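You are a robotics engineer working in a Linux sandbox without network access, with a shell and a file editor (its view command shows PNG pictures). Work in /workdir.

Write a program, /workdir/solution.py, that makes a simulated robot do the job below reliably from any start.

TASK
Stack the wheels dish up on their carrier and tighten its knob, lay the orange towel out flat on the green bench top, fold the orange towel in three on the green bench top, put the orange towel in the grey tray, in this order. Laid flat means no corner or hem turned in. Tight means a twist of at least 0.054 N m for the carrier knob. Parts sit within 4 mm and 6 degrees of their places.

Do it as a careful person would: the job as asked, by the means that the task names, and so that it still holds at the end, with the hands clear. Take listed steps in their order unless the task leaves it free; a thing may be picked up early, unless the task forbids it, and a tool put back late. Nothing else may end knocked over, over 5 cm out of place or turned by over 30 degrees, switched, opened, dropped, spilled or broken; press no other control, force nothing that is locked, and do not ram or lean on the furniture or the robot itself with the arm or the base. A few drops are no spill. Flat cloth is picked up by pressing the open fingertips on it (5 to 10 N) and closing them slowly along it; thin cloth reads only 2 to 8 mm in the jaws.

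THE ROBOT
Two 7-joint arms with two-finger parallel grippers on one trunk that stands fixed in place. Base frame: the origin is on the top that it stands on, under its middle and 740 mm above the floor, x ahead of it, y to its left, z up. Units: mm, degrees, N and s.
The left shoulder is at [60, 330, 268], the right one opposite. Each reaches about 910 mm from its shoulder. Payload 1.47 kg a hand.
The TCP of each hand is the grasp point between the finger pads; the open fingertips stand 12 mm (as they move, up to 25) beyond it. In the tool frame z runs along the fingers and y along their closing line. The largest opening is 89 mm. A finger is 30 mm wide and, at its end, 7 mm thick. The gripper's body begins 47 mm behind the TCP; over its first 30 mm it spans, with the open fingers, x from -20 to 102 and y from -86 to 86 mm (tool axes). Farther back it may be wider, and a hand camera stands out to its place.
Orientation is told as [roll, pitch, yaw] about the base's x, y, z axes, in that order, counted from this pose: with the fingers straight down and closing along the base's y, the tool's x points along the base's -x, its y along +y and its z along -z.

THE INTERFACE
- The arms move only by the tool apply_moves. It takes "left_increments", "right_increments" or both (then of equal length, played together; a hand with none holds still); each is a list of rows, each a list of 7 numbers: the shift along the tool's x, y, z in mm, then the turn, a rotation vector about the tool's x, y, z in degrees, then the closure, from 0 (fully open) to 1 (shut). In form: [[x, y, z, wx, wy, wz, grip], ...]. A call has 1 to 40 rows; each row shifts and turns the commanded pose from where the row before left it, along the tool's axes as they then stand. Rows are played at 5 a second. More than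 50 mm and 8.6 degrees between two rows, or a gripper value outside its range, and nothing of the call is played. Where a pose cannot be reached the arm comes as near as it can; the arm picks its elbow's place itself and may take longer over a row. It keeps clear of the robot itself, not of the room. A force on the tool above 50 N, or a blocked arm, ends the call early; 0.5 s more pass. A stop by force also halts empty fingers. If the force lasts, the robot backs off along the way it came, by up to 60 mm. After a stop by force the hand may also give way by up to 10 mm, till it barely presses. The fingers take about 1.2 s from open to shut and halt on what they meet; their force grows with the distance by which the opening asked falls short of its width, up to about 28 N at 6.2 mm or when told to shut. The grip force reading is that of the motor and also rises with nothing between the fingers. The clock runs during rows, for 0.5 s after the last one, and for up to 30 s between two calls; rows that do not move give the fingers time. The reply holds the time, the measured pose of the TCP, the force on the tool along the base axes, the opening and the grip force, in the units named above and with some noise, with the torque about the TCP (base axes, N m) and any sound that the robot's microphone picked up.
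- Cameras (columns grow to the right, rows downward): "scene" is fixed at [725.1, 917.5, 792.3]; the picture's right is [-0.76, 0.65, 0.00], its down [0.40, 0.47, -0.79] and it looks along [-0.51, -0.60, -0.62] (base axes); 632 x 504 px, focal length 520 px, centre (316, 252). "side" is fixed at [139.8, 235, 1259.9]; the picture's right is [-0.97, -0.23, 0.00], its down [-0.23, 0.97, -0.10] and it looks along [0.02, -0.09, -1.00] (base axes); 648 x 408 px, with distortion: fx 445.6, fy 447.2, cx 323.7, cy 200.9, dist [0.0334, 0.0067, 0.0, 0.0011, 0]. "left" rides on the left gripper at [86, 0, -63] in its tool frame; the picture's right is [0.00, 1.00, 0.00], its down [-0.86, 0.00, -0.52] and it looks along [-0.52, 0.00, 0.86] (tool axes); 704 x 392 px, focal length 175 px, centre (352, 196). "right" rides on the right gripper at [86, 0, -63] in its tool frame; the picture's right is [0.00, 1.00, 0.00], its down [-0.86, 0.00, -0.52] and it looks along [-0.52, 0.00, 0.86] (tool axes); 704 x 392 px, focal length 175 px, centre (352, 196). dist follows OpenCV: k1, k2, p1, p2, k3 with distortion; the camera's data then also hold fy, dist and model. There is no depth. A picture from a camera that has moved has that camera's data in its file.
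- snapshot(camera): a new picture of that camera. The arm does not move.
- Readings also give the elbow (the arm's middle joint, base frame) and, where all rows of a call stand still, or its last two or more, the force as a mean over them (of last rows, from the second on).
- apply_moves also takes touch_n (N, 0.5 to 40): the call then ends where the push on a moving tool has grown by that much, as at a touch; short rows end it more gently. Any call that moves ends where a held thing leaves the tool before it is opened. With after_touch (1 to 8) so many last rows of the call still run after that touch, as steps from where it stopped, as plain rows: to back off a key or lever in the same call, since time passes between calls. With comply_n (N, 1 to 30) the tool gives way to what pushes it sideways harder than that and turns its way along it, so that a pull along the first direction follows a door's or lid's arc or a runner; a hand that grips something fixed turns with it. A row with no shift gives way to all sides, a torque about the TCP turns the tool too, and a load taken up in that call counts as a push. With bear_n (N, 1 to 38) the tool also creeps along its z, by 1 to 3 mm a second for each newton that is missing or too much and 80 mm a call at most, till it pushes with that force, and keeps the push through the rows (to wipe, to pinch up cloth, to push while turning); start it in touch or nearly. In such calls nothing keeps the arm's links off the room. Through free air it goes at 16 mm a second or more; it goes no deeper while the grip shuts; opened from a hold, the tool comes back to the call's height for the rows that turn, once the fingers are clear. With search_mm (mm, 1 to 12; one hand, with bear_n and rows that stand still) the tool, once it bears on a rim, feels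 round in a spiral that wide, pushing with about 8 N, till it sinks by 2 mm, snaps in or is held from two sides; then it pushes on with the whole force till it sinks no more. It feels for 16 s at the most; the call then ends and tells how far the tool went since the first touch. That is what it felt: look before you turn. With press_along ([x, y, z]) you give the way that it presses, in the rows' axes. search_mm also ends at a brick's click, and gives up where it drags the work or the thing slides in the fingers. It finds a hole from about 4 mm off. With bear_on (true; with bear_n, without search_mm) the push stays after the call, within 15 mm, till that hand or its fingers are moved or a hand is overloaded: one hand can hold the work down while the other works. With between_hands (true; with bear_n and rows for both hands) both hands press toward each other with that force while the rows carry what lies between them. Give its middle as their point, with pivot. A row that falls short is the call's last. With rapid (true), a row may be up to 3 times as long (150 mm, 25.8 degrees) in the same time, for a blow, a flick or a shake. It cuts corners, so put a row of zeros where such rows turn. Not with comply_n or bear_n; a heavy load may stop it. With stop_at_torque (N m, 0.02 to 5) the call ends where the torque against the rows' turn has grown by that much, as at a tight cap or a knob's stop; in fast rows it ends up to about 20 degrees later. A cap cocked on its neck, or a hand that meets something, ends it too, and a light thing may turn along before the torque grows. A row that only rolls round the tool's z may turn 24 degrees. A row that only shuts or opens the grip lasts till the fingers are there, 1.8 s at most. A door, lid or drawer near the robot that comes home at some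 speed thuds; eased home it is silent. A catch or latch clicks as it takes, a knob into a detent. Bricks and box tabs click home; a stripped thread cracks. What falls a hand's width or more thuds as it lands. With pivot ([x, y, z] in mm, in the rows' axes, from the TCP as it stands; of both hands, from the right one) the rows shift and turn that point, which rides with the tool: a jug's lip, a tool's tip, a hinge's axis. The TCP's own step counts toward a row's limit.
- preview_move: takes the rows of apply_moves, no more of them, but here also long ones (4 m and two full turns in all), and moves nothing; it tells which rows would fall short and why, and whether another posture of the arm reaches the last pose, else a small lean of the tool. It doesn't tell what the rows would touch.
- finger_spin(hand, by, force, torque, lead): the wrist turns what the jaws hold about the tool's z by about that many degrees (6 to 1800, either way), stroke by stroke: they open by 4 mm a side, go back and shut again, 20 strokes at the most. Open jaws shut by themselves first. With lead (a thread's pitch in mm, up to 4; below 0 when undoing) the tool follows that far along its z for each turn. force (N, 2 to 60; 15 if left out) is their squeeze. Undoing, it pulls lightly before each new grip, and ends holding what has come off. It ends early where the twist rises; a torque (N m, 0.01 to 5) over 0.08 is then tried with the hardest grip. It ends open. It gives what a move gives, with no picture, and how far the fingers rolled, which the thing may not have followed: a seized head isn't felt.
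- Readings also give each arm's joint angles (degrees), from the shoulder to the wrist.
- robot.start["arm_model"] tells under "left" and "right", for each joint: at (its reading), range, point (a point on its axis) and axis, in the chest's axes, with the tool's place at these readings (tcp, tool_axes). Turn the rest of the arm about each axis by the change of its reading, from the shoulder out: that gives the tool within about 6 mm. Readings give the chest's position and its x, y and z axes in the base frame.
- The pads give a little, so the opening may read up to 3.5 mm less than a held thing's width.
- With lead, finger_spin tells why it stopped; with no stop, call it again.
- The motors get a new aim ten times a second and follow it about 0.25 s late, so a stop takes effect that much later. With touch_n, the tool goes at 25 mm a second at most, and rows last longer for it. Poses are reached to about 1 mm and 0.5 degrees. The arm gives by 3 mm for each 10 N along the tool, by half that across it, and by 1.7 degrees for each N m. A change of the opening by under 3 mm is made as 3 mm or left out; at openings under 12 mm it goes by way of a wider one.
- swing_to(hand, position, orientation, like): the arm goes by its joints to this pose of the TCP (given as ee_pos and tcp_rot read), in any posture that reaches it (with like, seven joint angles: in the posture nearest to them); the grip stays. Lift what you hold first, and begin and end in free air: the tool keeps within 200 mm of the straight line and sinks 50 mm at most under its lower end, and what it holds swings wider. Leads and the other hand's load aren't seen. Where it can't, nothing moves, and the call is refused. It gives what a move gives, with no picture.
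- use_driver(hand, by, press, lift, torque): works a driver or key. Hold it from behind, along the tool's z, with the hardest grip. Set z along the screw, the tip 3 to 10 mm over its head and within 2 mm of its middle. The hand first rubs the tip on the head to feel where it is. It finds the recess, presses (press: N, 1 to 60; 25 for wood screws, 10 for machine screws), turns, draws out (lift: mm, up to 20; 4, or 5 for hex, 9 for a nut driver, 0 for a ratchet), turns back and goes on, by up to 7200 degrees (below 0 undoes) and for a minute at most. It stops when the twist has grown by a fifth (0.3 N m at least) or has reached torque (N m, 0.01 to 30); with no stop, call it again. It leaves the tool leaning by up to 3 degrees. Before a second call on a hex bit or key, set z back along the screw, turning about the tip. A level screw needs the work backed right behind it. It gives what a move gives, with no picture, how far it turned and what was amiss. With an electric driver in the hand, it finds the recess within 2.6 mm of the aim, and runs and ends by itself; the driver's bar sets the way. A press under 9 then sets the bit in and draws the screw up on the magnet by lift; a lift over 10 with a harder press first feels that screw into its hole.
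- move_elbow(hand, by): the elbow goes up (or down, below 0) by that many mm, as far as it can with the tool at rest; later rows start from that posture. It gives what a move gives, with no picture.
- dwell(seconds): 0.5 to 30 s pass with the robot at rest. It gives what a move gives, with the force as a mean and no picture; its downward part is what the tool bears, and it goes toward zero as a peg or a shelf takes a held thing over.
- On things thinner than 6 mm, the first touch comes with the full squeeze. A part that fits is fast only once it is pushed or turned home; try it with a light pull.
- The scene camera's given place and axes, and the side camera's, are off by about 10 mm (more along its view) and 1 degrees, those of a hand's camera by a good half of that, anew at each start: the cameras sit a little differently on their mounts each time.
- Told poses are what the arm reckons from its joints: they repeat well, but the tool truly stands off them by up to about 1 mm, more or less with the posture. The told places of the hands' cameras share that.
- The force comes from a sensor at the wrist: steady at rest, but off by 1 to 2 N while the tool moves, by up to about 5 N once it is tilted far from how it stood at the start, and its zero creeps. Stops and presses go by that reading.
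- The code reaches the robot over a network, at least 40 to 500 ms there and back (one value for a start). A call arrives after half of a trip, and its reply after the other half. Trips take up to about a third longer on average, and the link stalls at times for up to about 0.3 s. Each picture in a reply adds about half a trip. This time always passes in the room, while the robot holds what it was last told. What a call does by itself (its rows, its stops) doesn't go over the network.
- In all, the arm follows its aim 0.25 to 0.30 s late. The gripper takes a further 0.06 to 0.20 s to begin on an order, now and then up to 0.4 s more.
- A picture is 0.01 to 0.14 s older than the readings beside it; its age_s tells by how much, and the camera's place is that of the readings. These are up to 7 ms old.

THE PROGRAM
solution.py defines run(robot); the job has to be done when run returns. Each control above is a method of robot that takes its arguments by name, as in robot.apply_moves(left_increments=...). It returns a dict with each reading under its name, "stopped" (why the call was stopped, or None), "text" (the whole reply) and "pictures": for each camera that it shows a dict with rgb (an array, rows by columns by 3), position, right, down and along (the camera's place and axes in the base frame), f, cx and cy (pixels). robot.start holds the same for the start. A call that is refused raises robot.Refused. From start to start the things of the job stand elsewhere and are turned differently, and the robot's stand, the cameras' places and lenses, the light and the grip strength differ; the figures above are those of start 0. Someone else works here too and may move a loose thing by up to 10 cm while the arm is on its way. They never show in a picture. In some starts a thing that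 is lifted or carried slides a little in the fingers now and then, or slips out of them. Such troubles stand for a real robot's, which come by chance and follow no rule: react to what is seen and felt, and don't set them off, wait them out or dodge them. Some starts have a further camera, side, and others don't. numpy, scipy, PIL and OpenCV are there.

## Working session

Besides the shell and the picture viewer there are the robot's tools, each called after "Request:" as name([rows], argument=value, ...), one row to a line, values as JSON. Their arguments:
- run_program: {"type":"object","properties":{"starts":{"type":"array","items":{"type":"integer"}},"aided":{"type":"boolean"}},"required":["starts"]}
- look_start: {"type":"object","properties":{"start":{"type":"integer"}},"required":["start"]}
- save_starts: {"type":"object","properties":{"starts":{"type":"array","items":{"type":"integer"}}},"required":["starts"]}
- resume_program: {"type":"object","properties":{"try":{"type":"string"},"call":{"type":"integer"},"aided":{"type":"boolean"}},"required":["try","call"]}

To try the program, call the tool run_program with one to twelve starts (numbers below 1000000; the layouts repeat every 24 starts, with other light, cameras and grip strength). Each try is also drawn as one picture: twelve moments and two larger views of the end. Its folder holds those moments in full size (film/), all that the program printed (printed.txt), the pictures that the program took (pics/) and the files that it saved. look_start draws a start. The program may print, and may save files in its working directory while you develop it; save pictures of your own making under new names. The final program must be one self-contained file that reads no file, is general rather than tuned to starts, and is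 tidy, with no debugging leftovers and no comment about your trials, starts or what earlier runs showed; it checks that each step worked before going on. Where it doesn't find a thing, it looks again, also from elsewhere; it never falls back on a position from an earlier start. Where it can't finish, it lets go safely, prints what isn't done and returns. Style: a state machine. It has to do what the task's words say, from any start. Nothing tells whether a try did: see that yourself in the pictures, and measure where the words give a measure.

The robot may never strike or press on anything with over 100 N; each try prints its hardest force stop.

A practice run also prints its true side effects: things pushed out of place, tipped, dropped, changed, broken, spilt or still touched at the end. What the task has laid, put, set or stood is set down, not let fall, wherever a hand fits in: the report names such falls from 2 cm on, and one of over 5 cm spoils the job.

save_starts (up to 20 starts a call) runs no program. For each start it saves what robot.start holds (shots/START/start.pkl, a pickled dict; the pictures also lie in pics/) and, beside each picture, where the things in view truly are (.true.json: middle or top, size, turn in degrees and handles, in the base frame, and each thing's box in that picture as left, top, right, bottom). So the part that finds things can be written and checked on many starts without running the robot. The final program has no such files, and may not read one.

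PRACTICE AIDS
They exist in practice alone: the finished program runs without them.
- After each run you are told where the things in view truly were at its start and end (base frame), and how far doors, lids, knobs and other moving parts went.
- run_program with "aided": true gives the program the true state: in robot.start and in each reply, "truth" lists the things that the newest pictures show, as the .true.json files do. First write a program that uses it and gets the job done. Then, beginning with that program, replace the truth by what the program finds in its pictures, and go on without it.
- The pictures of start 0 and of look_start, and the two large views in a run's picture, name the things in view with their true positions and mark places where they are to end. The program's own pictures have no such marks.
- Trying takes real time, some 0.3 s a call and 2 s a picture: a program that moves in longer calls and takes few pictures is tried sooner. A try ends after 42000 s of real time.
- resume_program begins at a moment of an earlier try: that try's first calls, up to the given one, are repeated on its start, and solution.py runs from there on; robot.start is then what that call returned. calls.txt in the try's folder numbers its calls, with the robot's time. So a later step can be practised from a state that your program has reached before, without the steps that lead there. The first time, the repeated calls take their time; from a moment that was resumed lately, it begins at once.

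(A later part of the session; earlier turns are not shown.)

View /workdir/tmp/a.png

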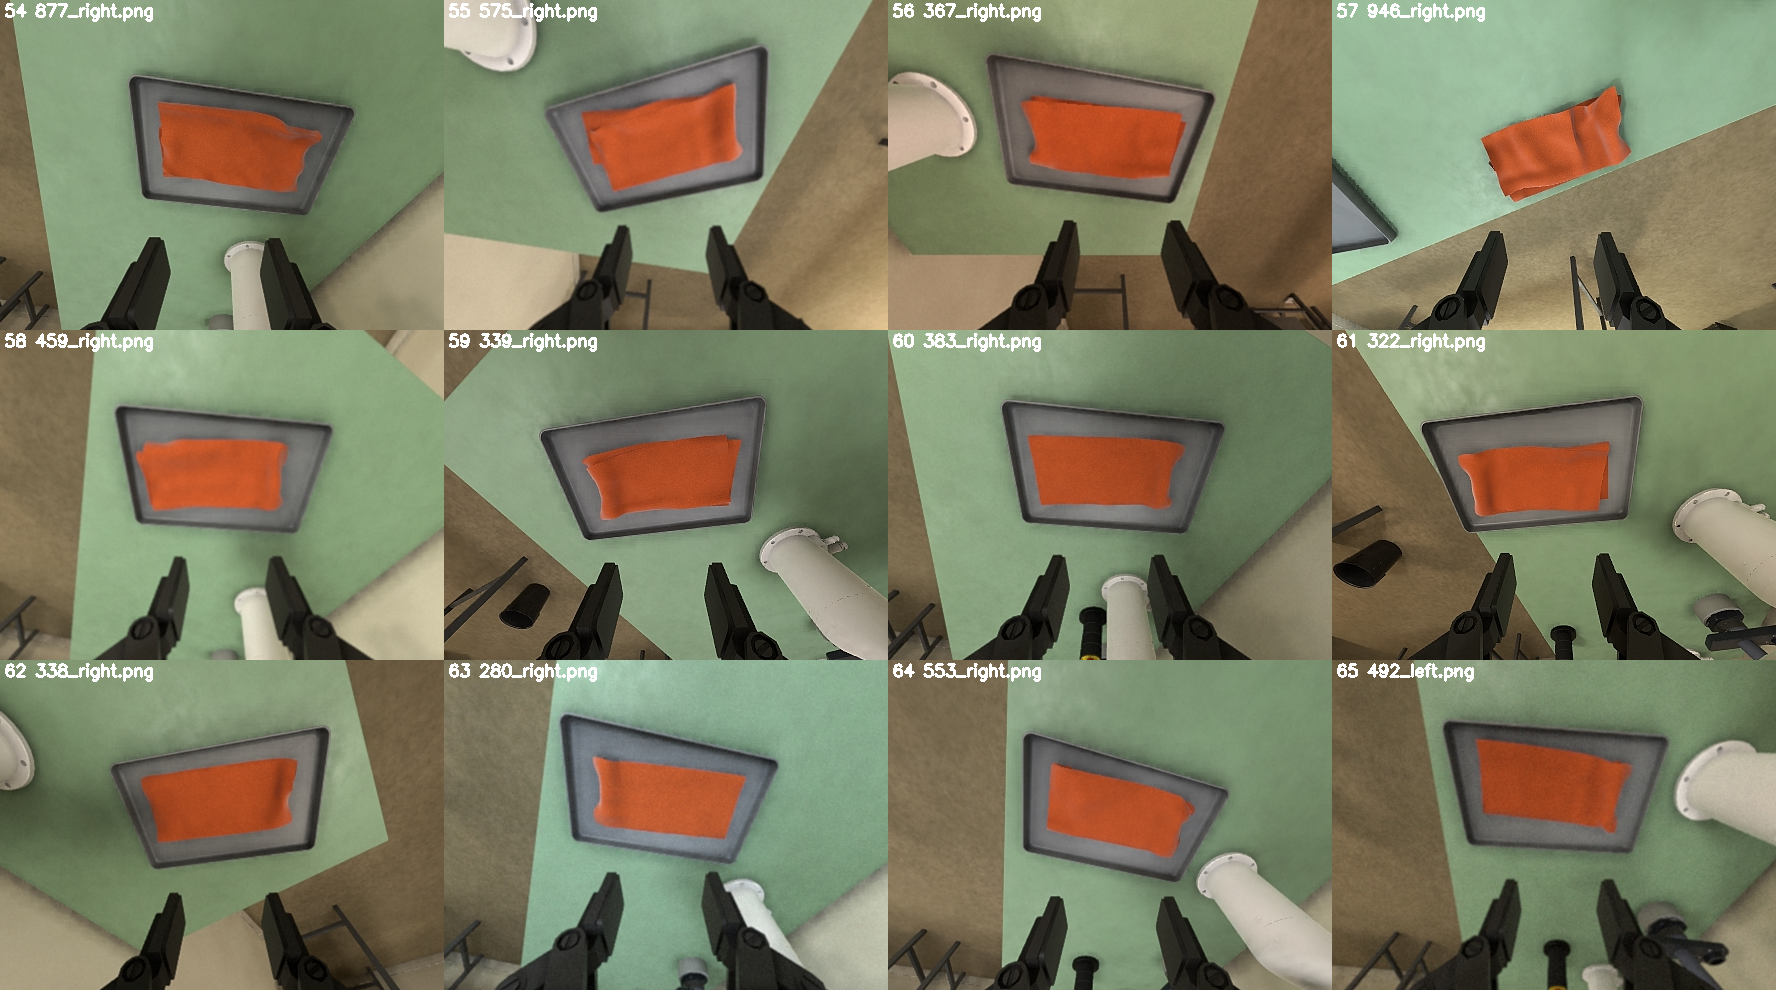

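```bash
cd /workdir && cat src/f_towel.py
```

```text
# --------------------------------------------------------------------------------- the towel

CREASE_AT = 115.0  # a third of the towel's length, less what the bends take up
STRIP_HANG = 240.0  # of the folded towel, held by one end
SCOOPS = ((10.0, 62.0), (-25.0, 52.0), (-20.0, 66.0), (20.0, 56.0), (-20.0, 58.0))  # twist and opening, tried in turn
MOST_DRAGS, FLAT_WITHIN, FOLD_SLACK = 4, 3.0, 30.0
ROUNDING = 8.5  # the bluntness that even a flat corner may show

# The two corners of a short hem, the bluntness of the worse, and by how many mm the hem misses
# lying flat, which is below 0 where it does.
Hem = namedtuple("Hem", "left right bluntness flaw")

# A way to lay the hanging towel down: its merit, the place and direction, and the stations that lead there and lay it.
Lay = namedtuple("Lay", "merit site way there down")


def corner_hold(corner, line):
    """A hold just inside the corner, across whichever of its sides runs more nearly along the line."""
    turn = min((wrap(bearing(arm) - line, 180.0) for arm in corner.arms), key=abs)
    return Hold(corner.point + corner.inward * (17.0 if corner.merit > 0.6 else 23.0), line + turn)


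def pair_merit(outline, one, two):
    """How much two corners look like the ends of one short hem."""
    line, apart = two.point - one.point, length(two.point - one.point)
    aimed = [max(arm @ unit(way * line) for arm in corner.arms) for corner, way in ((one, 1), (two, -1))]
    steps = (one.index - two.index) % len(outline.points)
    run = Outline.STEP * min(steps, len(outline.points) - steps)
    whole = math.exp(-((apart - TOWEL_WIDTH) / 14.0) ** 2 - ((run - apart) / 25.0) ** 2)
    return (one.merit + two.merit + 0.4 * sum(aimed) + whole
            - max(run - 290.0, 0.0) / 70.0 - max(170.0 - run, 0.0) / 50.0 - max(apart - 275.0, 0.0) / 100.0)


def outer_side(middle, hem, centre):
    """The turn from the bearing of a hem to the direction that leads away from the cloth's centre."""
    return math.copysign(90.0, wrap(bearing(middle - centre) - hem))


def ends_of(oblong):
    """The middles of the two short sides, by their bearings."""
    return {end: oblong.centre + compass(end) * oblong.length / 2 for end in (oblong.angle, oblong.angle + 180.0)}


def lift_stations(station, middle, hang):
    """Stations that draw a lying cloth up over its middle without dragging it."""
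    return [np.array([*(station[:2] + part * (middle - station[:2])), z, station[3], 0.94 * station[4]])
            for part, z in ((0.0, station[2] + 35.0), (0.3, 0.55 * hang), (1.0, hang + 10.0))]


def fold_shifts(way, travel):
    """Shifts that carry a crease `travel` along the way, high enough to lift the trailing layer off the rest."""
    return [np.array([*(compass(way) * run), z]) for run, z in (
        (5.0, 25.0), (50.0, 60.0), (110.0, 92.0), (travel - 74.0, 80.0),
        (travel - 39.0, 57.0), (travel - 12.0, 27.0), (travel, 8.0))]


class TowelWork:
    """The states that lay the towel out, fold it and put it in the tray."""

    def __init__(self, cell):
        self.cell, self.arms = cell, cell.arms
        self.outline = self.shape = self.clasp = None
        self.lay_side = self.drag_way = self.bluntness = 0.0
        self.drags = self.scoops = 0
        self.open_lifts = 0  # how often the towel was lifted though it lay open
        self.leeway = -15.0  # grows with each lift of the open towel: lifts crease it, till a small flaw is the lesser evil
        self.ways_tried = []  # of laying down what the hands hold
        self.spreads = []  # how much of the towel lay open at each lift by two corners
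        self.flaws = []  # by how much it missed lying flat, each time since it was laid down
        self.next_hem = np.zeros(2)  # the direction of the hem by which it is best lifted
        self.was_held_lengthwise = self.lies_flat = self.was_flat = self.is_pleated = self.is_stowed = False

    # Sensing.

    def see_towel(self):
        cell = self.cell
        if cell.towel is None:
            raise Setback("the towel is not in view")
        long_way = self.shape.angle if self.shape else 0.0
        size = (TOWEL_WIDTH, TOWEL_LENGTH / 3) if self.is_pleated else (TOWEL_LENGTH, TOWEL_WIDTH)
        for z in (245.0, 300.0):
            view = cell.look_down_on(oblong_corners(Oblong(cell.towel, long_way, *size), -30.0), z)
            self.outline = Outline(view, cell.towel, cell.floor(cell.towel) + (6.0 if self.is_pleated else 2.0))
            moved = length(self.outline.box.centre - cell.towel)
            cell.towel, long_way = self.outline.box[:2]
            if self.outline.is_whole and moved < 90.0:
                break
        self.shape = self.outline.box
        cell.notice_moves(view)
        print("DEV outline", np.round([*cell.towel, *self.outline.box[1:], self.outline.area / 910.0]), self.outline.is_whole)

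    def see_hem(self, way):
        """The short hem on that side, from right above it, where a raised edge does not look longer."""
        box = self.shape
        strip = Oblong(box.centre + compass(way) * box.length / 2, way, 0.0, box.width)
        outline = Outline(self.cell.look_down_on(oblong_corners(strip, -30.0), 170.0, ahead=75.0), box.centre)
        left, right = outline.tip(way + 45.0), outline.tip(way - 45.0)
        bluntness = max(outline.bluntness(way + 45.0), outline.bluntness(way - 45.0))
        flaws = (TOWEL_WIDTH - 14.0 - length(left - right), outline.shortfalls(left, right).max() - 7.0,
                 bluntness - ROUNDING, -3.0 - self.cell.clearance(resampled([left, right], 20)).min())
        print("DEV hem", round(way), np.round(flaws))
        return Hem(left, right, bluntness, max(flaws))

    def spread(self):
        """The share of the towel's area that its outline covers."""
        return self.outline.area / (TOWEL_LENGTH * TOWEL_WIDTH)

    def is_spread(self):
        """Whether the towel is nearly all open, and nearly all on the free bench."""
        return (self.spread() > 0.85 and -24.0 < self.shape.width - TOWEL_WIDTH < 36.0
                and self.cell.clearance(self.outline.points).min() > -25.0)

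    def is_flat(self):
        """Whether all four sides are full and all four corners square. If not, the worse hem is to trail or hang."""
        ahead, behind = self.see_hem(self.drag_way), self.see_hem(self.drag_way + 180.0)
        side_flaw = TOWEL_LENGTH - 14.0 - min(length(ahead.left - behind.right), length(ahead.right - behind.left))
        self.flaws.append(max(ahead.flaw, behind.flaw, side_flaw))
        print("DEV flat", np.round([length(ahead.left - behind.right), length(ahead.right - behind.left)]), round(self.flaws[-1], 1))
        if ahead.flaw > max(behind.flaw, 0.0):
            self.drag_way += 180.0
        self.next_hem, self.bluntness = compass(self.drag_way), max(ahead.bluntness, behind.bluntness)
        return self.flaws[-1] < FLAT_WITHIN * (self.drags > 1) + max(self.leeway, 0.0)

    def is_folded(self):
        """Whether the outline is that of the towel folded in three, with neither end tucked under."""
        box = self.outline.box
        print("DEV shape", np.round(box[2:]), round(self.outline.area / (box.length * box.width), 3))
        return (-12.0 < box.length - TOWEL_WIDTH < FOLD_SLACK and abs(box.width - TOWEL_LENGTH / 3) < FOLD_SLACK
                and self.outline.area > (box.length - 0.6 * FOLD_SLACK) * (box.width - 0.6 * FOLD_SLACK))

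    def lies_in_tray(self):
        return self.cell.tray is not None and tray_outline(self.cell.tray).gap(self.outline.points).max() < 6.0

    def may_lay_again(self):
        return any(map(self.arms.holds, HANDS)) and len(self.ways_tried) < 4

    def may_stow_again(self):
        return self.may_lay_again() and self.clasp.is_holding()

    # Planning.

    def is_worth_smoothing(self):
        """Whether the towel lies open, and has no gross flaw or turned-in corner that the last drag left as it was."""
        is_stubborn = (len(self.flaws) > 1 and abs(self.flaws[-1] - self.flaws[-2]) < 6.0
                       and (self.flaws[-1] > 10.0 or self.bluntness > ROUNDING + FLAT_WITHIN))
        return self.is_spread() and self.drags < MOST_DRAGS and not is_stubborn and not self.was_held_lengthwise

    def idle_lifts(self):
        """How many lifts in a row have not opened the towel any further."""
        gains = [spread > max(self.spreads[:index], default=0.0) + 0.03 for index, spread in enumerate(self.spreads)]
        return gains[::-1].index(True)

    def corner_pairs(self):
        """(merit, clasp) for the pairs of corners that look most like the ends of a short hem."""
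        corners, centre, pairs = self.outline.corners(), self.cell.towel, []
        change, for_edge = 0.2 + 0.3 * min(self.idle_lifts() + len(self.flaws), 2), 0.5 * self.is_spread()
        for one, two in product(corners, corners):
            middle, line = (one.point + two.point) / 2, bearing(one.point - two.point)
            if length(one.point - two.point) > 140.0 and abs(wrap(line - 90.0)) < 108.0:
                merit = pair_merit(self.outline, one, two) + change * self.next_hem @ unit(middle - centre)
                pairs.append((merit + for_edge * (outer_side(middle, line, centre) > 0.0),
                              corner_hold(one, line), corner_hold(two, line)))
        for merit, left, right in sorted(pairs, key=lambda pair: -pair[0])[:5]:
            yield merit, plan_clasp(self.cell, {"left": left, "right": right})

    def long_sides(self):
        """(merit, clasp) for the long sides. One that is turned in runs less straight, and falls open if it hangs."""
        box, outline = self.shape, self.outline
        for way in (box.angle + 90.0, box.angle - 90.0):
            bend = outline.shortfalls(outline.tip(way + 45.0), outline.tip(way - 45.0))[2:-2].std()
            for clasp in self.hem_clasps(Oblong(box.centre, way, box.width, box.length), way + 180.0, 16.0, (25.0, 45.0)):
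                yield 5.0 + 0.8 * self.next_hem @ compass(way) - 0.3 * min(bend, 4.0), clasp

    def choose_clasp(self):
        """A short hem; a long side where that has not helped; a single corner where nothing else has."""
        cell, idle, spread = self.cell, self.idle_lifts(), self.spread()
        options = [(0.5 * corner.merit, plan_clasp(cell, {hand: corner_hold(corner, bearing(corner.inward) + 90.0)}))
                   for corner in self.outline.corners() for hand in HANDS]
        options += [(-0.5, plan_clasp(cell, {hand: Hold(cell.towel, 90.0)})) for hand in HANDS]
        if idle < (2 if spread < 0.65 else 7):
            options += self.corner_pairs()
        if idle in (1, 2, 5) and 0.65 < spread < 0.94 and self.shape.length > TOWEL_LENGTH - 36.0:
            options += self.long_sides()
        print("DEV corners", idle, [(round(merit, 1), round(clasp.score)) for merit, clasp in options if len(clasp.holds) == 2])
        return max(options, key=lambda pair: pair[0] + 0.012 * pair[1].score + 0.03 * min(pair[1].score + 35.0, 0.0))[1]

    def inside_hem(self, point, inward, inset):
        """The point on the line through the given one that lies `inset` inside the outline."""
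        line = point + np.outer(np.arange(-20.0, 45.0), compass(inward))
        return next((place for place in line if self.outline.depth(place) >= 0.0), point) + inset * compass(inward)

    def hem_clasps(self, box, inward, inset, margins, onward=()):
        """Two-handed clasps of the hem from which `inward` leads over the cloth, each margin in from its ends."""
        middle = box.centre - compass(inward) * box.length / 2
        for hem in (hem for hem in (wrap(inward + 90.0), wrap(inward - 90.0)) if abs(wrap(hem - 90.0)) < 110.0):
            for margin in margins:
                ends = {hand: middle + SIDE[hand] * compass(hem) * (box.width / 2 - margin) for hand in HANDS}
                clasp = plan_clasp(self.cell, {hand: Hold(self.inside_hem(ends[hand], inward, inset), hem)
                                               for hand in HANDS}, onward)
                clasp.score -= 0.3 * (margin - margins[0])
                yield clasp

    def free_run(self, box, way, most):
        """How far, up to `most`, the towel can move this way and stay clear of things."""
        hem, runs = resampled(oblong_corners(box._replace(angle=way))[:2], 20), np.arange(5.0, most + 1.0, 5.0)
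        least = min(14.0, self.cell.clearance(hem).min() - 3.0)
        clear = self.cell.clearance(hem + runs[:, None, None] * compass(way)).min(1) > least
        return runs[np.logical_and.accumulate(clear)].max(initial=0.0)

    def doubt_of(self, way):
        """What speaks against laying the towel down along a way that has failed."""
        return 60.0 * sum(abs(wrap(way - tried)) < 15.0 for tried in self.ways_tried)

    def descents(self, site, way, hem):
        """(merit, stations) for bringing the towel down on the site: straight, or by way of the bench's front edge.

        The edge counts the more, the more often the open towel would not lie flat. Where this hold can't use it,
        a quarter turn lets the next one do so.
        """
        span, need = self.clasp.station[4], 35.0 * self.open_lifts
        lay = lay_stations(site.centre, way, hem, span, site.length)
        if abs(way - hem - self.lay_side) > 1.0:
            yield -55.0, lay  # the other side up, which leaves the held hem folded over
            return
        yield need * (span > 0.0 and self.lay_side < 0.0 and abs(wrap(way)) > 82.0), lay
        if span and not self.ways_tried and abs(wrap(way - 180.0)) < 28.0:
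            lane = self.cell.bench.lane(resampled(oblong_corners(site._replace(angle=way))[2:], 20), way + 180.0)
            if self.cell.gap(lane).min() > 5.0:
                yield 12.0 + need, over_the_edge(lay, way, length(lane[-1, 0] - lane[0, 0]))

    def lay_options(self, site):
        """Every way to lay the hanging towel on the site, with a first guess at its merit. Room to drag it back counts."""
        clasp, (hem, span) = self.clasp, self.clasp.station[3:]
        ends = hem + wrap(site.angle + 90.0 - hem, 180.0) + np.array([-180.0, 0.0, 180.0])
        for end in ends[(np.abs(wrap(ends - 90.0)) < 112.0) & (np.abs(ends - hem) <= 180.0)] if span else ends:
            for way in (end + 90.0, end - 90.0):
                for beyond in {0.0, self.free_run(site, way, 45.0 - self.free_run(site, way + 180.0, 25.0))}:
                    for merit, down in self.descents(site._replace(centre=site.centre + beyond * compass(way)), way, end):
                        above = np.array([*site.centre, site.length + 15.0, end, span]) if span else down[0]
                        there = [*approach(clasp, clasp.station, above, site.length), above]
                        yield Lay(merit + 0.2 * beyond - self.doubt_of(way), site, way, there, down)

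    def choose_lay(self):
        """The best lay; the arms' ease is weighed only for those that could still win."""
        size = (TOWEL_WIDTH, TOWEL_LENGTH) if self.was_held_lengthwise else (TOWEL_LENGTH, TOWEL_WIDTH)
        lays = [lay._replace(merit=score + lay.merit)
                for score, site in lay_sites(self.cell, *size) for lay in self.lay_options(site)]
        best, choice = -math.inf, None
        for lay in sorted(lays, key=lambda lay: -lay.merit):
            if lay.merit > best:
                ease = self.clasp.plan([*lay.there, *lay.down])[0]
                best, choice = max((best, choice), (lay.merit + ease + 2.0 * min(ease + 8.0, 0.0), lay), key=lambda pair: pair[0])
        return choice

    def drag_option(self, way):
        """(run, clasp) for drawing the towel along this way by the hem on that side."""
        clasp = max(self.hem_clasps(self.shape, way + 180.0, 30.0, (30.0, 50.0)), key=lambda clasp: clasp.score)
        return clasp.slide_range(way, self.free_run(self.shape, way, 45.0)) * (clasp.score > -70.0), clasp

    def scoop_options(self, edges):
        """Every way to scoop at these edges, each given under its bearing from the strip."""
        return [Scoop(self.cell, hand, edges[end], end, side, *SCOOPS[self.scoops % len(SCOOPS)])
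                for hand, end, side in product(HANDS, edges, (-1.0, 1.0))]

    def stow_option(self, scoop, start, way):
        """(merit, stations to the tray, stations into it) for laying the hanging strip down along this way.

        Its tail is drawn over the tray's rim, which keeps it from tucking under. The fingertips stay
        just off the tray's floor, which they would drag along.
        """
        cell, way = self.cell, way - scoop.skew
        ahead = azimuth(scoop.hand, cell.tray.centre) - scoop.to_hem[scoop.hand]
        lay = lay_stations(cell.tray.centre + 7.0 * compass(way), way, ahead + wrap(way - ahead), 0.0,
                           TOWEL_WIDTH, scoop.gathered, 56.0)
        lay[:, 2] += np.where(lay[:, 2] > 20.0, TRAY_HEIGHT, TRAY_FLOOR + 2.0)
        lay = np.insert(lay, -1, raised(lay[-1], 7.0), axis=0)
        there = [*approach(scoop, start, lay[0], STRIP_HANG), raised(lay[0], 20.0)]
        cramped = (0.1 * max(-cell.bench.margin(lay[0]), 0.0) + 0.5 * max(110.0 - length(lay[0, :2] - cell.carrier), 0.0)
                   + 0.25 * max(115.0 - min(post.gap(lay[0]) for post in TRUNK + PEDESTALS), 0.0))
        return scoop.plan([start, *there, *lay])[0] - cramped - 0.02 * abs(lay[0, 3] - start[3]), there, lay

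    def stow_way(self, scoop):
        """(merit, way) of the better direction in which to lay the strip into the tray."""
        start, angle = lift_stations(scoop.station, self.shape.centre, STRIP_HANG)[-1], self.cell.tray.angle
        return max((self.stow_option(scoop, start, way)[0] - self.doubt_of(way), way) for way in (angle, angle + 180.0))

    # States.

    def check_towel(self):
        self.see_towel()
        self.is_pleated = self.is_pleated and self.is_folded()
        self.is_stowed, self.ways_tried = self.is_pleated and self.lies_in_tray(), []
        if self.is_pleated:
            return State.DONE if self.is_stowed else State.SCOOP_TOWEL
        self.drag_way += wrap(self.shape.angle - self.drag_way, 180.0)
        self.lies_flat = self.is_spread() and self.is_flat()
        if self.lies_flat and self.drags:
            return State.FOLD_TOWEL
        return State.SMOOTH_TOWEL if self.is_worth_smoothing() else State.LIFT_TOWEL

    def lift_towel(self):
        """Lift the towel by its corners and let it hang out. It is to land the same side up."""
        self.open_lifts += self.is_spread()
        self.leeway += self.is_spread() * (12.0 if self.was_flat else 3.0)
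        has_collapsed = self.spread() < max(self.spreads, default=0.0) - 0.2
        self.spreads = self.spreads * (not has_collapsed) + [self.spread()]
        clasp = self.clasp = self.choose_clasp()
        self.spreads *= len(clasp.holds) == 2
        self.lay_side = outer_side(clasp.station[:2], clasp.station[3], self.cell.towel)
        if not clasp.take(self.outline):
            return State.CHECK_TOWEL
        clasp.carry(lift_stations(clasp.station, self.cell.towel, TOWEL_LENGTH))
        if len(clasp.holds) == 2:
            clasp.stretch()
        if not clasp.is_holding():
            raise Setback("the towel slipped out")
        return State.LAY_TOWEL

    def regain_towel(self):
        """Go on from where the hands stand; one that has lost its grip opens and goes to wait at the side."""
        for hand in self.clasp.holds:
            if not self.arms.holds(hand):
                self.arms.grip(hand, PINCH_OPENING)
        self.clasp = self.clasp.remaining()
        if len(self.clasp.holds) == 1:
            self.cell.go(self.clasp.poses)
        return State.LAY_TOWEL

    def lay_towel(self):
        """Bring the hanging towel over a free place, shake it out if both hands hold it, and lay it down."""
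        clasp = self.clasp
        self.was_held_lengthwise = clasp.station[4] > TOWEL_WIDTH
        _, site, way, there, down = self.choose_lay()
        self.ways_tried.append(way)
        print("DEV site", np.round([*site.centre, site.angle, self.clasp.station[4]]))
        print("DEV side", "same" if abs(way - down[-1][3] - self.lay_side) < 1 else "flip", round(way), "edge" if len(down) == 8 else "plain", round(_))
        clasp.carry(there)
        if len(clasp.holds) == 2:
            clasp.shake()
        clasp.carry(down)
        clasp.let_go()
        self.cell.towel, self.shape, self.next_hem = site.centre, site, compass(way + 180.0)
        self.drag_way, self.drags, self.flaws = way + 180.0, 0, []
        return State.CHECK_TOWEL

    def smooth_towel(self):
        """Draw the towel along the bench by one hem, under the fingertips, so that the rest pulls straight."""
        way = self.drag_way
        run, clasp = self.drag_option(way)
        if run < 25.0 and not self.lies_flat and self.drag_option(way + 180.0)[0] > run:
            way += 180.0
            run, clasp = self.drag_option(way)
        print("DEV drag", round(way), run, round(clasp.score))
        self.drags += 1
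        if run < 15.0:
            return State.FOLD_TOWEL if self.lies_flat or self.flaws[-1] < FLAT_WITHIN else State.LIFT_TOWEL
        if clasp.press(self.outline, 16.0, 4.5):
            clasp.slide(run * compass(way))
        return State.CHECK_TOWEL

    def fold_towel(self):
        """Pinch up a crease a third of the way along and carry it to the far hem, which pleats the towel in three."""
        shape, options, self.scoops = self.shape, [], 0
        self.was_flat = self.was_flat or self.flaws[-1] < FLAT_WITHIN
        for way in (shape.angle, shape.angle + 180.0):
            strip = Oblong(shape.centre + compass(way) * TOWEL_LENGTH / 3, way + 90.0, TOWEL_WIDTH, TOWEL_LENGTH / 3)
            in_reach = max(scoop.score for scoop in self.scoop_options(ends_of(strip)))
            shifts = fold_shifts(way, shape.length - CREASE_AT - 12.0)
            for clasp in self.hem_clasps(shape, way, CREASE_AT, (25.0, 45.0, 60.0), shifts[2::2]):
                clasp.wrists, stations = Clasp.UNTWISTED, [shifted(clasp.station, by) for by in shifts]
                options.append((clasp.score + clasp.plan(stations)[0] + 0.5 * in_reach, clasp, stations, strip))
        _, clasp, stations, strip = max(options, key=lambda option: option[0])
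        print("DEV fold", round(strip.angle - 90), round(clasp.score), round(clasp.station[4]))
        if clasp.take(self.outline):
            clasp.carry(stations, step=16.0)
            clasp.let_go()
            self.cell.towel, self.shape, self.is_pleated = strip.centre, strip, True
            self.leeway = max(self.leeway, 0.0)
        return State.CHECK_TOWEL

    def scoop_towel(self):
        """Take the folded towel by one end and let it hang."""
        cell, shape = self.cell, self.shape
        if not self.scoops:
            cell.look_at_tray()
        edges = {end: self.inside_hem(edge, end + 180.0, 0.0) for end, edge in ends_of(shape).items()}
        scoop = self.clasp = max(self.scoop_options(edges), key=lambda scoop: scoop.score + self.stow_way(scoop)[0])
        print("DEV stow", scoop.hand, round(scoop.station[3]), round(scoop.score), np.round(self.stow_way(scoop)))
        self.scoops += 1
        if not scoop.take(self.outline):
            return State.CHECK_TOWEL
        high = lift_stations(scoop.station, shape.centre, STRIP_HANG)[1:]
        scoop.go_on_from_here()
        scoop.carry(high, step=24.0)
        if not scoop.is_holding():
            raise Setback("a layer of the towel slipped out")
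        return State.STOW_TOWEL

    def stow_towel(self):
        """Bring the hanging strip to the tray, see that the tray is still there, and lay the strip into it."""
        cell, scoop = self.cell, self.clasp
        scoop.go_on_from_here()
        way = self.stow_way(scoop)[1]
        self.ways_tried.append(way)
        scoop.carry(self.stow_option(scoop, scoop.station, way)[1])
        cell.notice_moves(cell.look(scoop.hand))
        way += wrap(cell.tray.angle - way, 180.0)
        scoop.carry(self.stow_option(scoop, scoop.station, way)[2], step=20.0)
        scoop.let_go(lean=scoop.poses[scoop.hand][4:])
        cell.towel = cell.tray.centre
        return State.CHECK_TRAY

    def check_tray(self):
        cell = self.cell
        self.outline = Outline(cell.look_at_tray(), cell.towel, TRAY_FLOOR + 6.0)
        self.is_stowed = self.is_folded() and self.lies_in_tray()
        print("DEV outline", np.round([*self.outline.box.centre, *self.outline.box[1:], self.outline.area / 910.0]), self.is_stowed)
        return State.DONE if self.is_stowed else State.CHECK_TOWEL
```

```bash
cd /workdir && cat src/z_run.py && cat dev/seq.py && ls runs/056_start57/pics/*.png | sed 's/.*\///; s/.png//' | tr '\n' ' '
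```

```text
# ----------------------------------------------------------------------------- state machine

TIME_LIMIT = 4500.0  # s; then the robot gives up
MOST_VISITS = {State.FREE_HANDS: 20, State.RETRIEVE_WHEEL: 10, State.SET_ASIDE: 14, State.TURN_OVER: 14,
               State.TAKE_OFF_WHEEL: 6, State.TIGHTEN_KNOB: 6, State.LIFT_TOWEL: 36, State.LAY_TOWEL: 60,
               State.SMOOTH_TOWEL: 60, State.SCOOP_TOWEL: 30, State.CHECK_TOWEL: 150}
TAKING_HOLD = (State.LIFT_TOWEL, State.SMOOTH_TOWEL, State.FOLD_TOWEL, State.SCOOP_TOWEL)


class Job:
    def __init__(self, robot):
        self.robot, self.cell = robot, Cell(robot)
        self.carrier, self.towel = CarrierWork(self.cell), TowelWork(self.cell)
        self.handlers = {
            State.SURVEY: self.survey,
            State.CHECK_CARRIER: self.carrier.check_carrier,
            State.RETRIEVE_WHEEL: self.carrier.retrieve_wheel,
            State.PICK_PART: self.carrier.pick_part,
            State.TURN_OVER: self.carrier.turn_over,
            State.SET_ASIDE: self.carrier.set_aside,
            State.BRING_OVER_ROD: self.carrier.bring_over_rod,
            State.THREAD_WHEEL: self.carrier.thread_wheel,
            State.TAKE_OFF_WHEEL: self.carrier.take_off_wheel,
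            State.START_KNOB: self.carrier.start_knob,
            State.TIGHTEN_KNOB: self.carrier.tighten_knob,
            State.CHECK_TOWEL: self.towel.check_towel,
            State.LIFT_TOWEL: self.towel.lift_towel,
            State.REGAIN_TOWEL: self.towel.regain_towel,
            State.LAY_TOWEL: self.towel.lay_towel,
            State.SMOOTH_TOWEL: self.towel.smooth_towel,
            State.FOLD_TOWEL: self.towel.fold_towel,
            State.SCOOP_TOWEL: self.towel.scoop_towel,
            State.STOW_TOWEL: self.towel.stow_towel,
            State.CHECK_TRAY: self.towel.check_tray,
            State.FREE_HANDS: self.free_hands,
        }

    def survey(self):
        self.cell.survey()
        if self.cell.carrier is None:
            raise Setback("the carrier is not in view")
        return State.CHECK_TOWEL if self.carrier.knob_is_tight else State.CHECK_CARRIER

    def free_hands(self):
        self.cell.free_hands()
        return State.SURVEY

    def step(self, state):
        """Run one state and return the next."""
        try:
            return self.handlers[state]()
        except (Setback, self.robot.Refused) as trouble:
            print(f"{state.name}: {trouble}")
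            return self.recovery(state, trouble)

    def recovery(self, state, trouble):
        """The state that follows a setback."""
        if state is State.BRING_OVER_ROD and self.carrier.holds_part():
            return State.SET_ASIDE
        if state in (State.LIFT_TOWEL, State.LAY_TOWEL) and self.towel.may_lay_again():
            return State.REGAIN_TOWEL
        if state in (State.SCOOP_TOWEL, State.STOW_TOWEL) and self.towel.may_stow_again():
            return State.STOW_TOWEL
        if state in TAKING_HOLD and isinstance(trouble, NoWay):
            return State.CHECK_TOWEL
        return State.FREE_HANDS

    def undone(self):
        steps = {"stack the wheels": self.cell.stacked == WHEEL_COUNT, "tighten the knob": self.carrier.knob_is_tight,
                 "lay the towel out flat": self.towel.was_flat, "fold the towel in three": self.towel.is_pleated,
                 "put the towel in the tray": self.towel.is_stowed}
        return [step for step, done in steps.items() if not done]

    def run(self):
        state, visits = State.SURVEY, Counter()
        while (state is not State.DONE and visits[state] < MOST_VISITS.get(state, 40)
               and (self.cell.arms.reading["clock"] < TIME_LIMIT or any(map(self.cell.arms.holds, HANDS)))):
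            visits[state] += 1
            print("DEV", state.name, self.robot.n, self.cell.arms.reading["clock"], self.cell.stacked, self.cell.carrier)
            if state is State.CHECK_TOWEL and visits[state] == 1: print("DEV mounts", {h: m.round(3).tolist() for h, m in self.cell.hand_eye.mount.items()})
            state = self.step(state)
        try:
            self.cell.free_hands()
            self.cell.park()
        except (Setback, self.robot.Refused) as trouble:
            print(f"The arms are not parked: {trouble}")
        print("Not done: " + ", ".join(self.undone()) if self.undone() else "The job is done.")


def run(robot):
    Job(robot).run()
"""seq.py RUN_startS [lo hi] : plan views of the towel from all high pictures (works without a log)"""
import sys,json,glob,re; sys.path.insert(0,'/workdir')
import numpy as np,cv2
from PIL import Image
import solution as S
run='/workdir/runs/'+sys.argv[1]; lo,hi=(int(sys.argv[2]),int(sys.argv[3])) if len(sys.argv)>3 else (0,9999); N=int(sys.argv[4]) if len(sys.argv)>4 else 200
tiles=[]
for f in sorted(glob.glob(run+'/pics/*t.png'),key=lambda f:int(f.split('/')[-1].split('_')[0])):
    n=int(f.split('/')[-1].split('_')[0]); d=json.load(open(f[:-3]+'json'))
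    if not lo<=n<=hi or not 295<d['position'][2]<378: continue
    d['rgb']=np.array(Image.open(f).convert('RGB')); v=S.View({k:(np.array(x) if isinstance(x,list) else x) for k,x in d.items()})
    m=v.towel_mask(); px=np.argwhere(m)[:,::-1]
    if len(px)<1500: continue
    c=v.on_plane(np.median(px,0),2.)[:2]
    g=np.stack(np.meshgrid(np.linspace(230,-230,N),np.linspace(230,-230,N),indexing='ij'),-1)+c
    uv=v.project(np.concatenate([g,np.full((N,N,1),2.)],-1).reshape(-1,3)).reshape(N,N,2).astype(np.float32)
    t=cv2.remap(d['rgb'],uv[...,0],uv[...,1],cv2.INTER_LINEAR); cv2.putText(t,str(n),(2,12),0,.45,(255,255,255),1); tiles.append(t)
k=1600//N; tiles+=[np.zeros_like(tiles[0])]*(-len(tiles)%k)
Image.fromarray(np.vstack([np.hstack(tiles[i:i+k]) for i in range(0,len(tiles),k)])).save('/workdir/tmp/'+(sys.argv[5] if len(sys.argv)>5 else 'a')+'.png'); print(len(tiles))
000_left 000_right 000_scene 000_side 002_left 003_right 008_left 009_right 013_right 016_right 018_right 020_right 024_left 027_left 029_left 031_left 034_left 036_left 041_left 045_left 052_left 055_left 057_left 062_left 066_left 077_left 079_left 082_left 086_left 090_left 097_left 100_left 102_left 107_left 110_left 117_left 120_left 122_left 128_left 138_left 139_right 144_left 145_right 147_left 149_left 163_left 165_left 167_left 179_left 181_left 201_left 203_left 208_left 211_left 257_left 263_right 266_left 293_left 295_left 313_right 317_left 333_right 335_right 337_right 340_left 356_right 358_right 360_right 362_left 367_right 369_right 374_right 378_left 388_right 390_right 392_right 403_right 405_right 416_right 418_right 428_right 430_right 441_right 443_right 454_right 456_right 467_right 470_right 480_right 482_right 493_right 495_right 505_right 507_right 516_right 518_right 527_right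 529_right 541_right 543_right 553_right 555_right 564_right 567_right 577_right 579_right 588_right 590_right 599_right 601_right 613_right 615_right 623_right 627_right 638_right 640_right 649_right 651_right 660_right 662_right 668_right 677_left 678_right 680_left 681_right 683_left 686_left 728_right 730_right 734_left 755_right 759_left 773_left 782_left 800_left 804_left 821_left 823_left 825_left 827_left 835_left 837_left 839_left 842_left 848_left 850_left 852_left 854_left 862_left 864_right 866_right 875_right 877_right 888_right 890_right 903_right 905_right 915_right 917_right 924_right 926_right 936_right 938_right 946_right 
```

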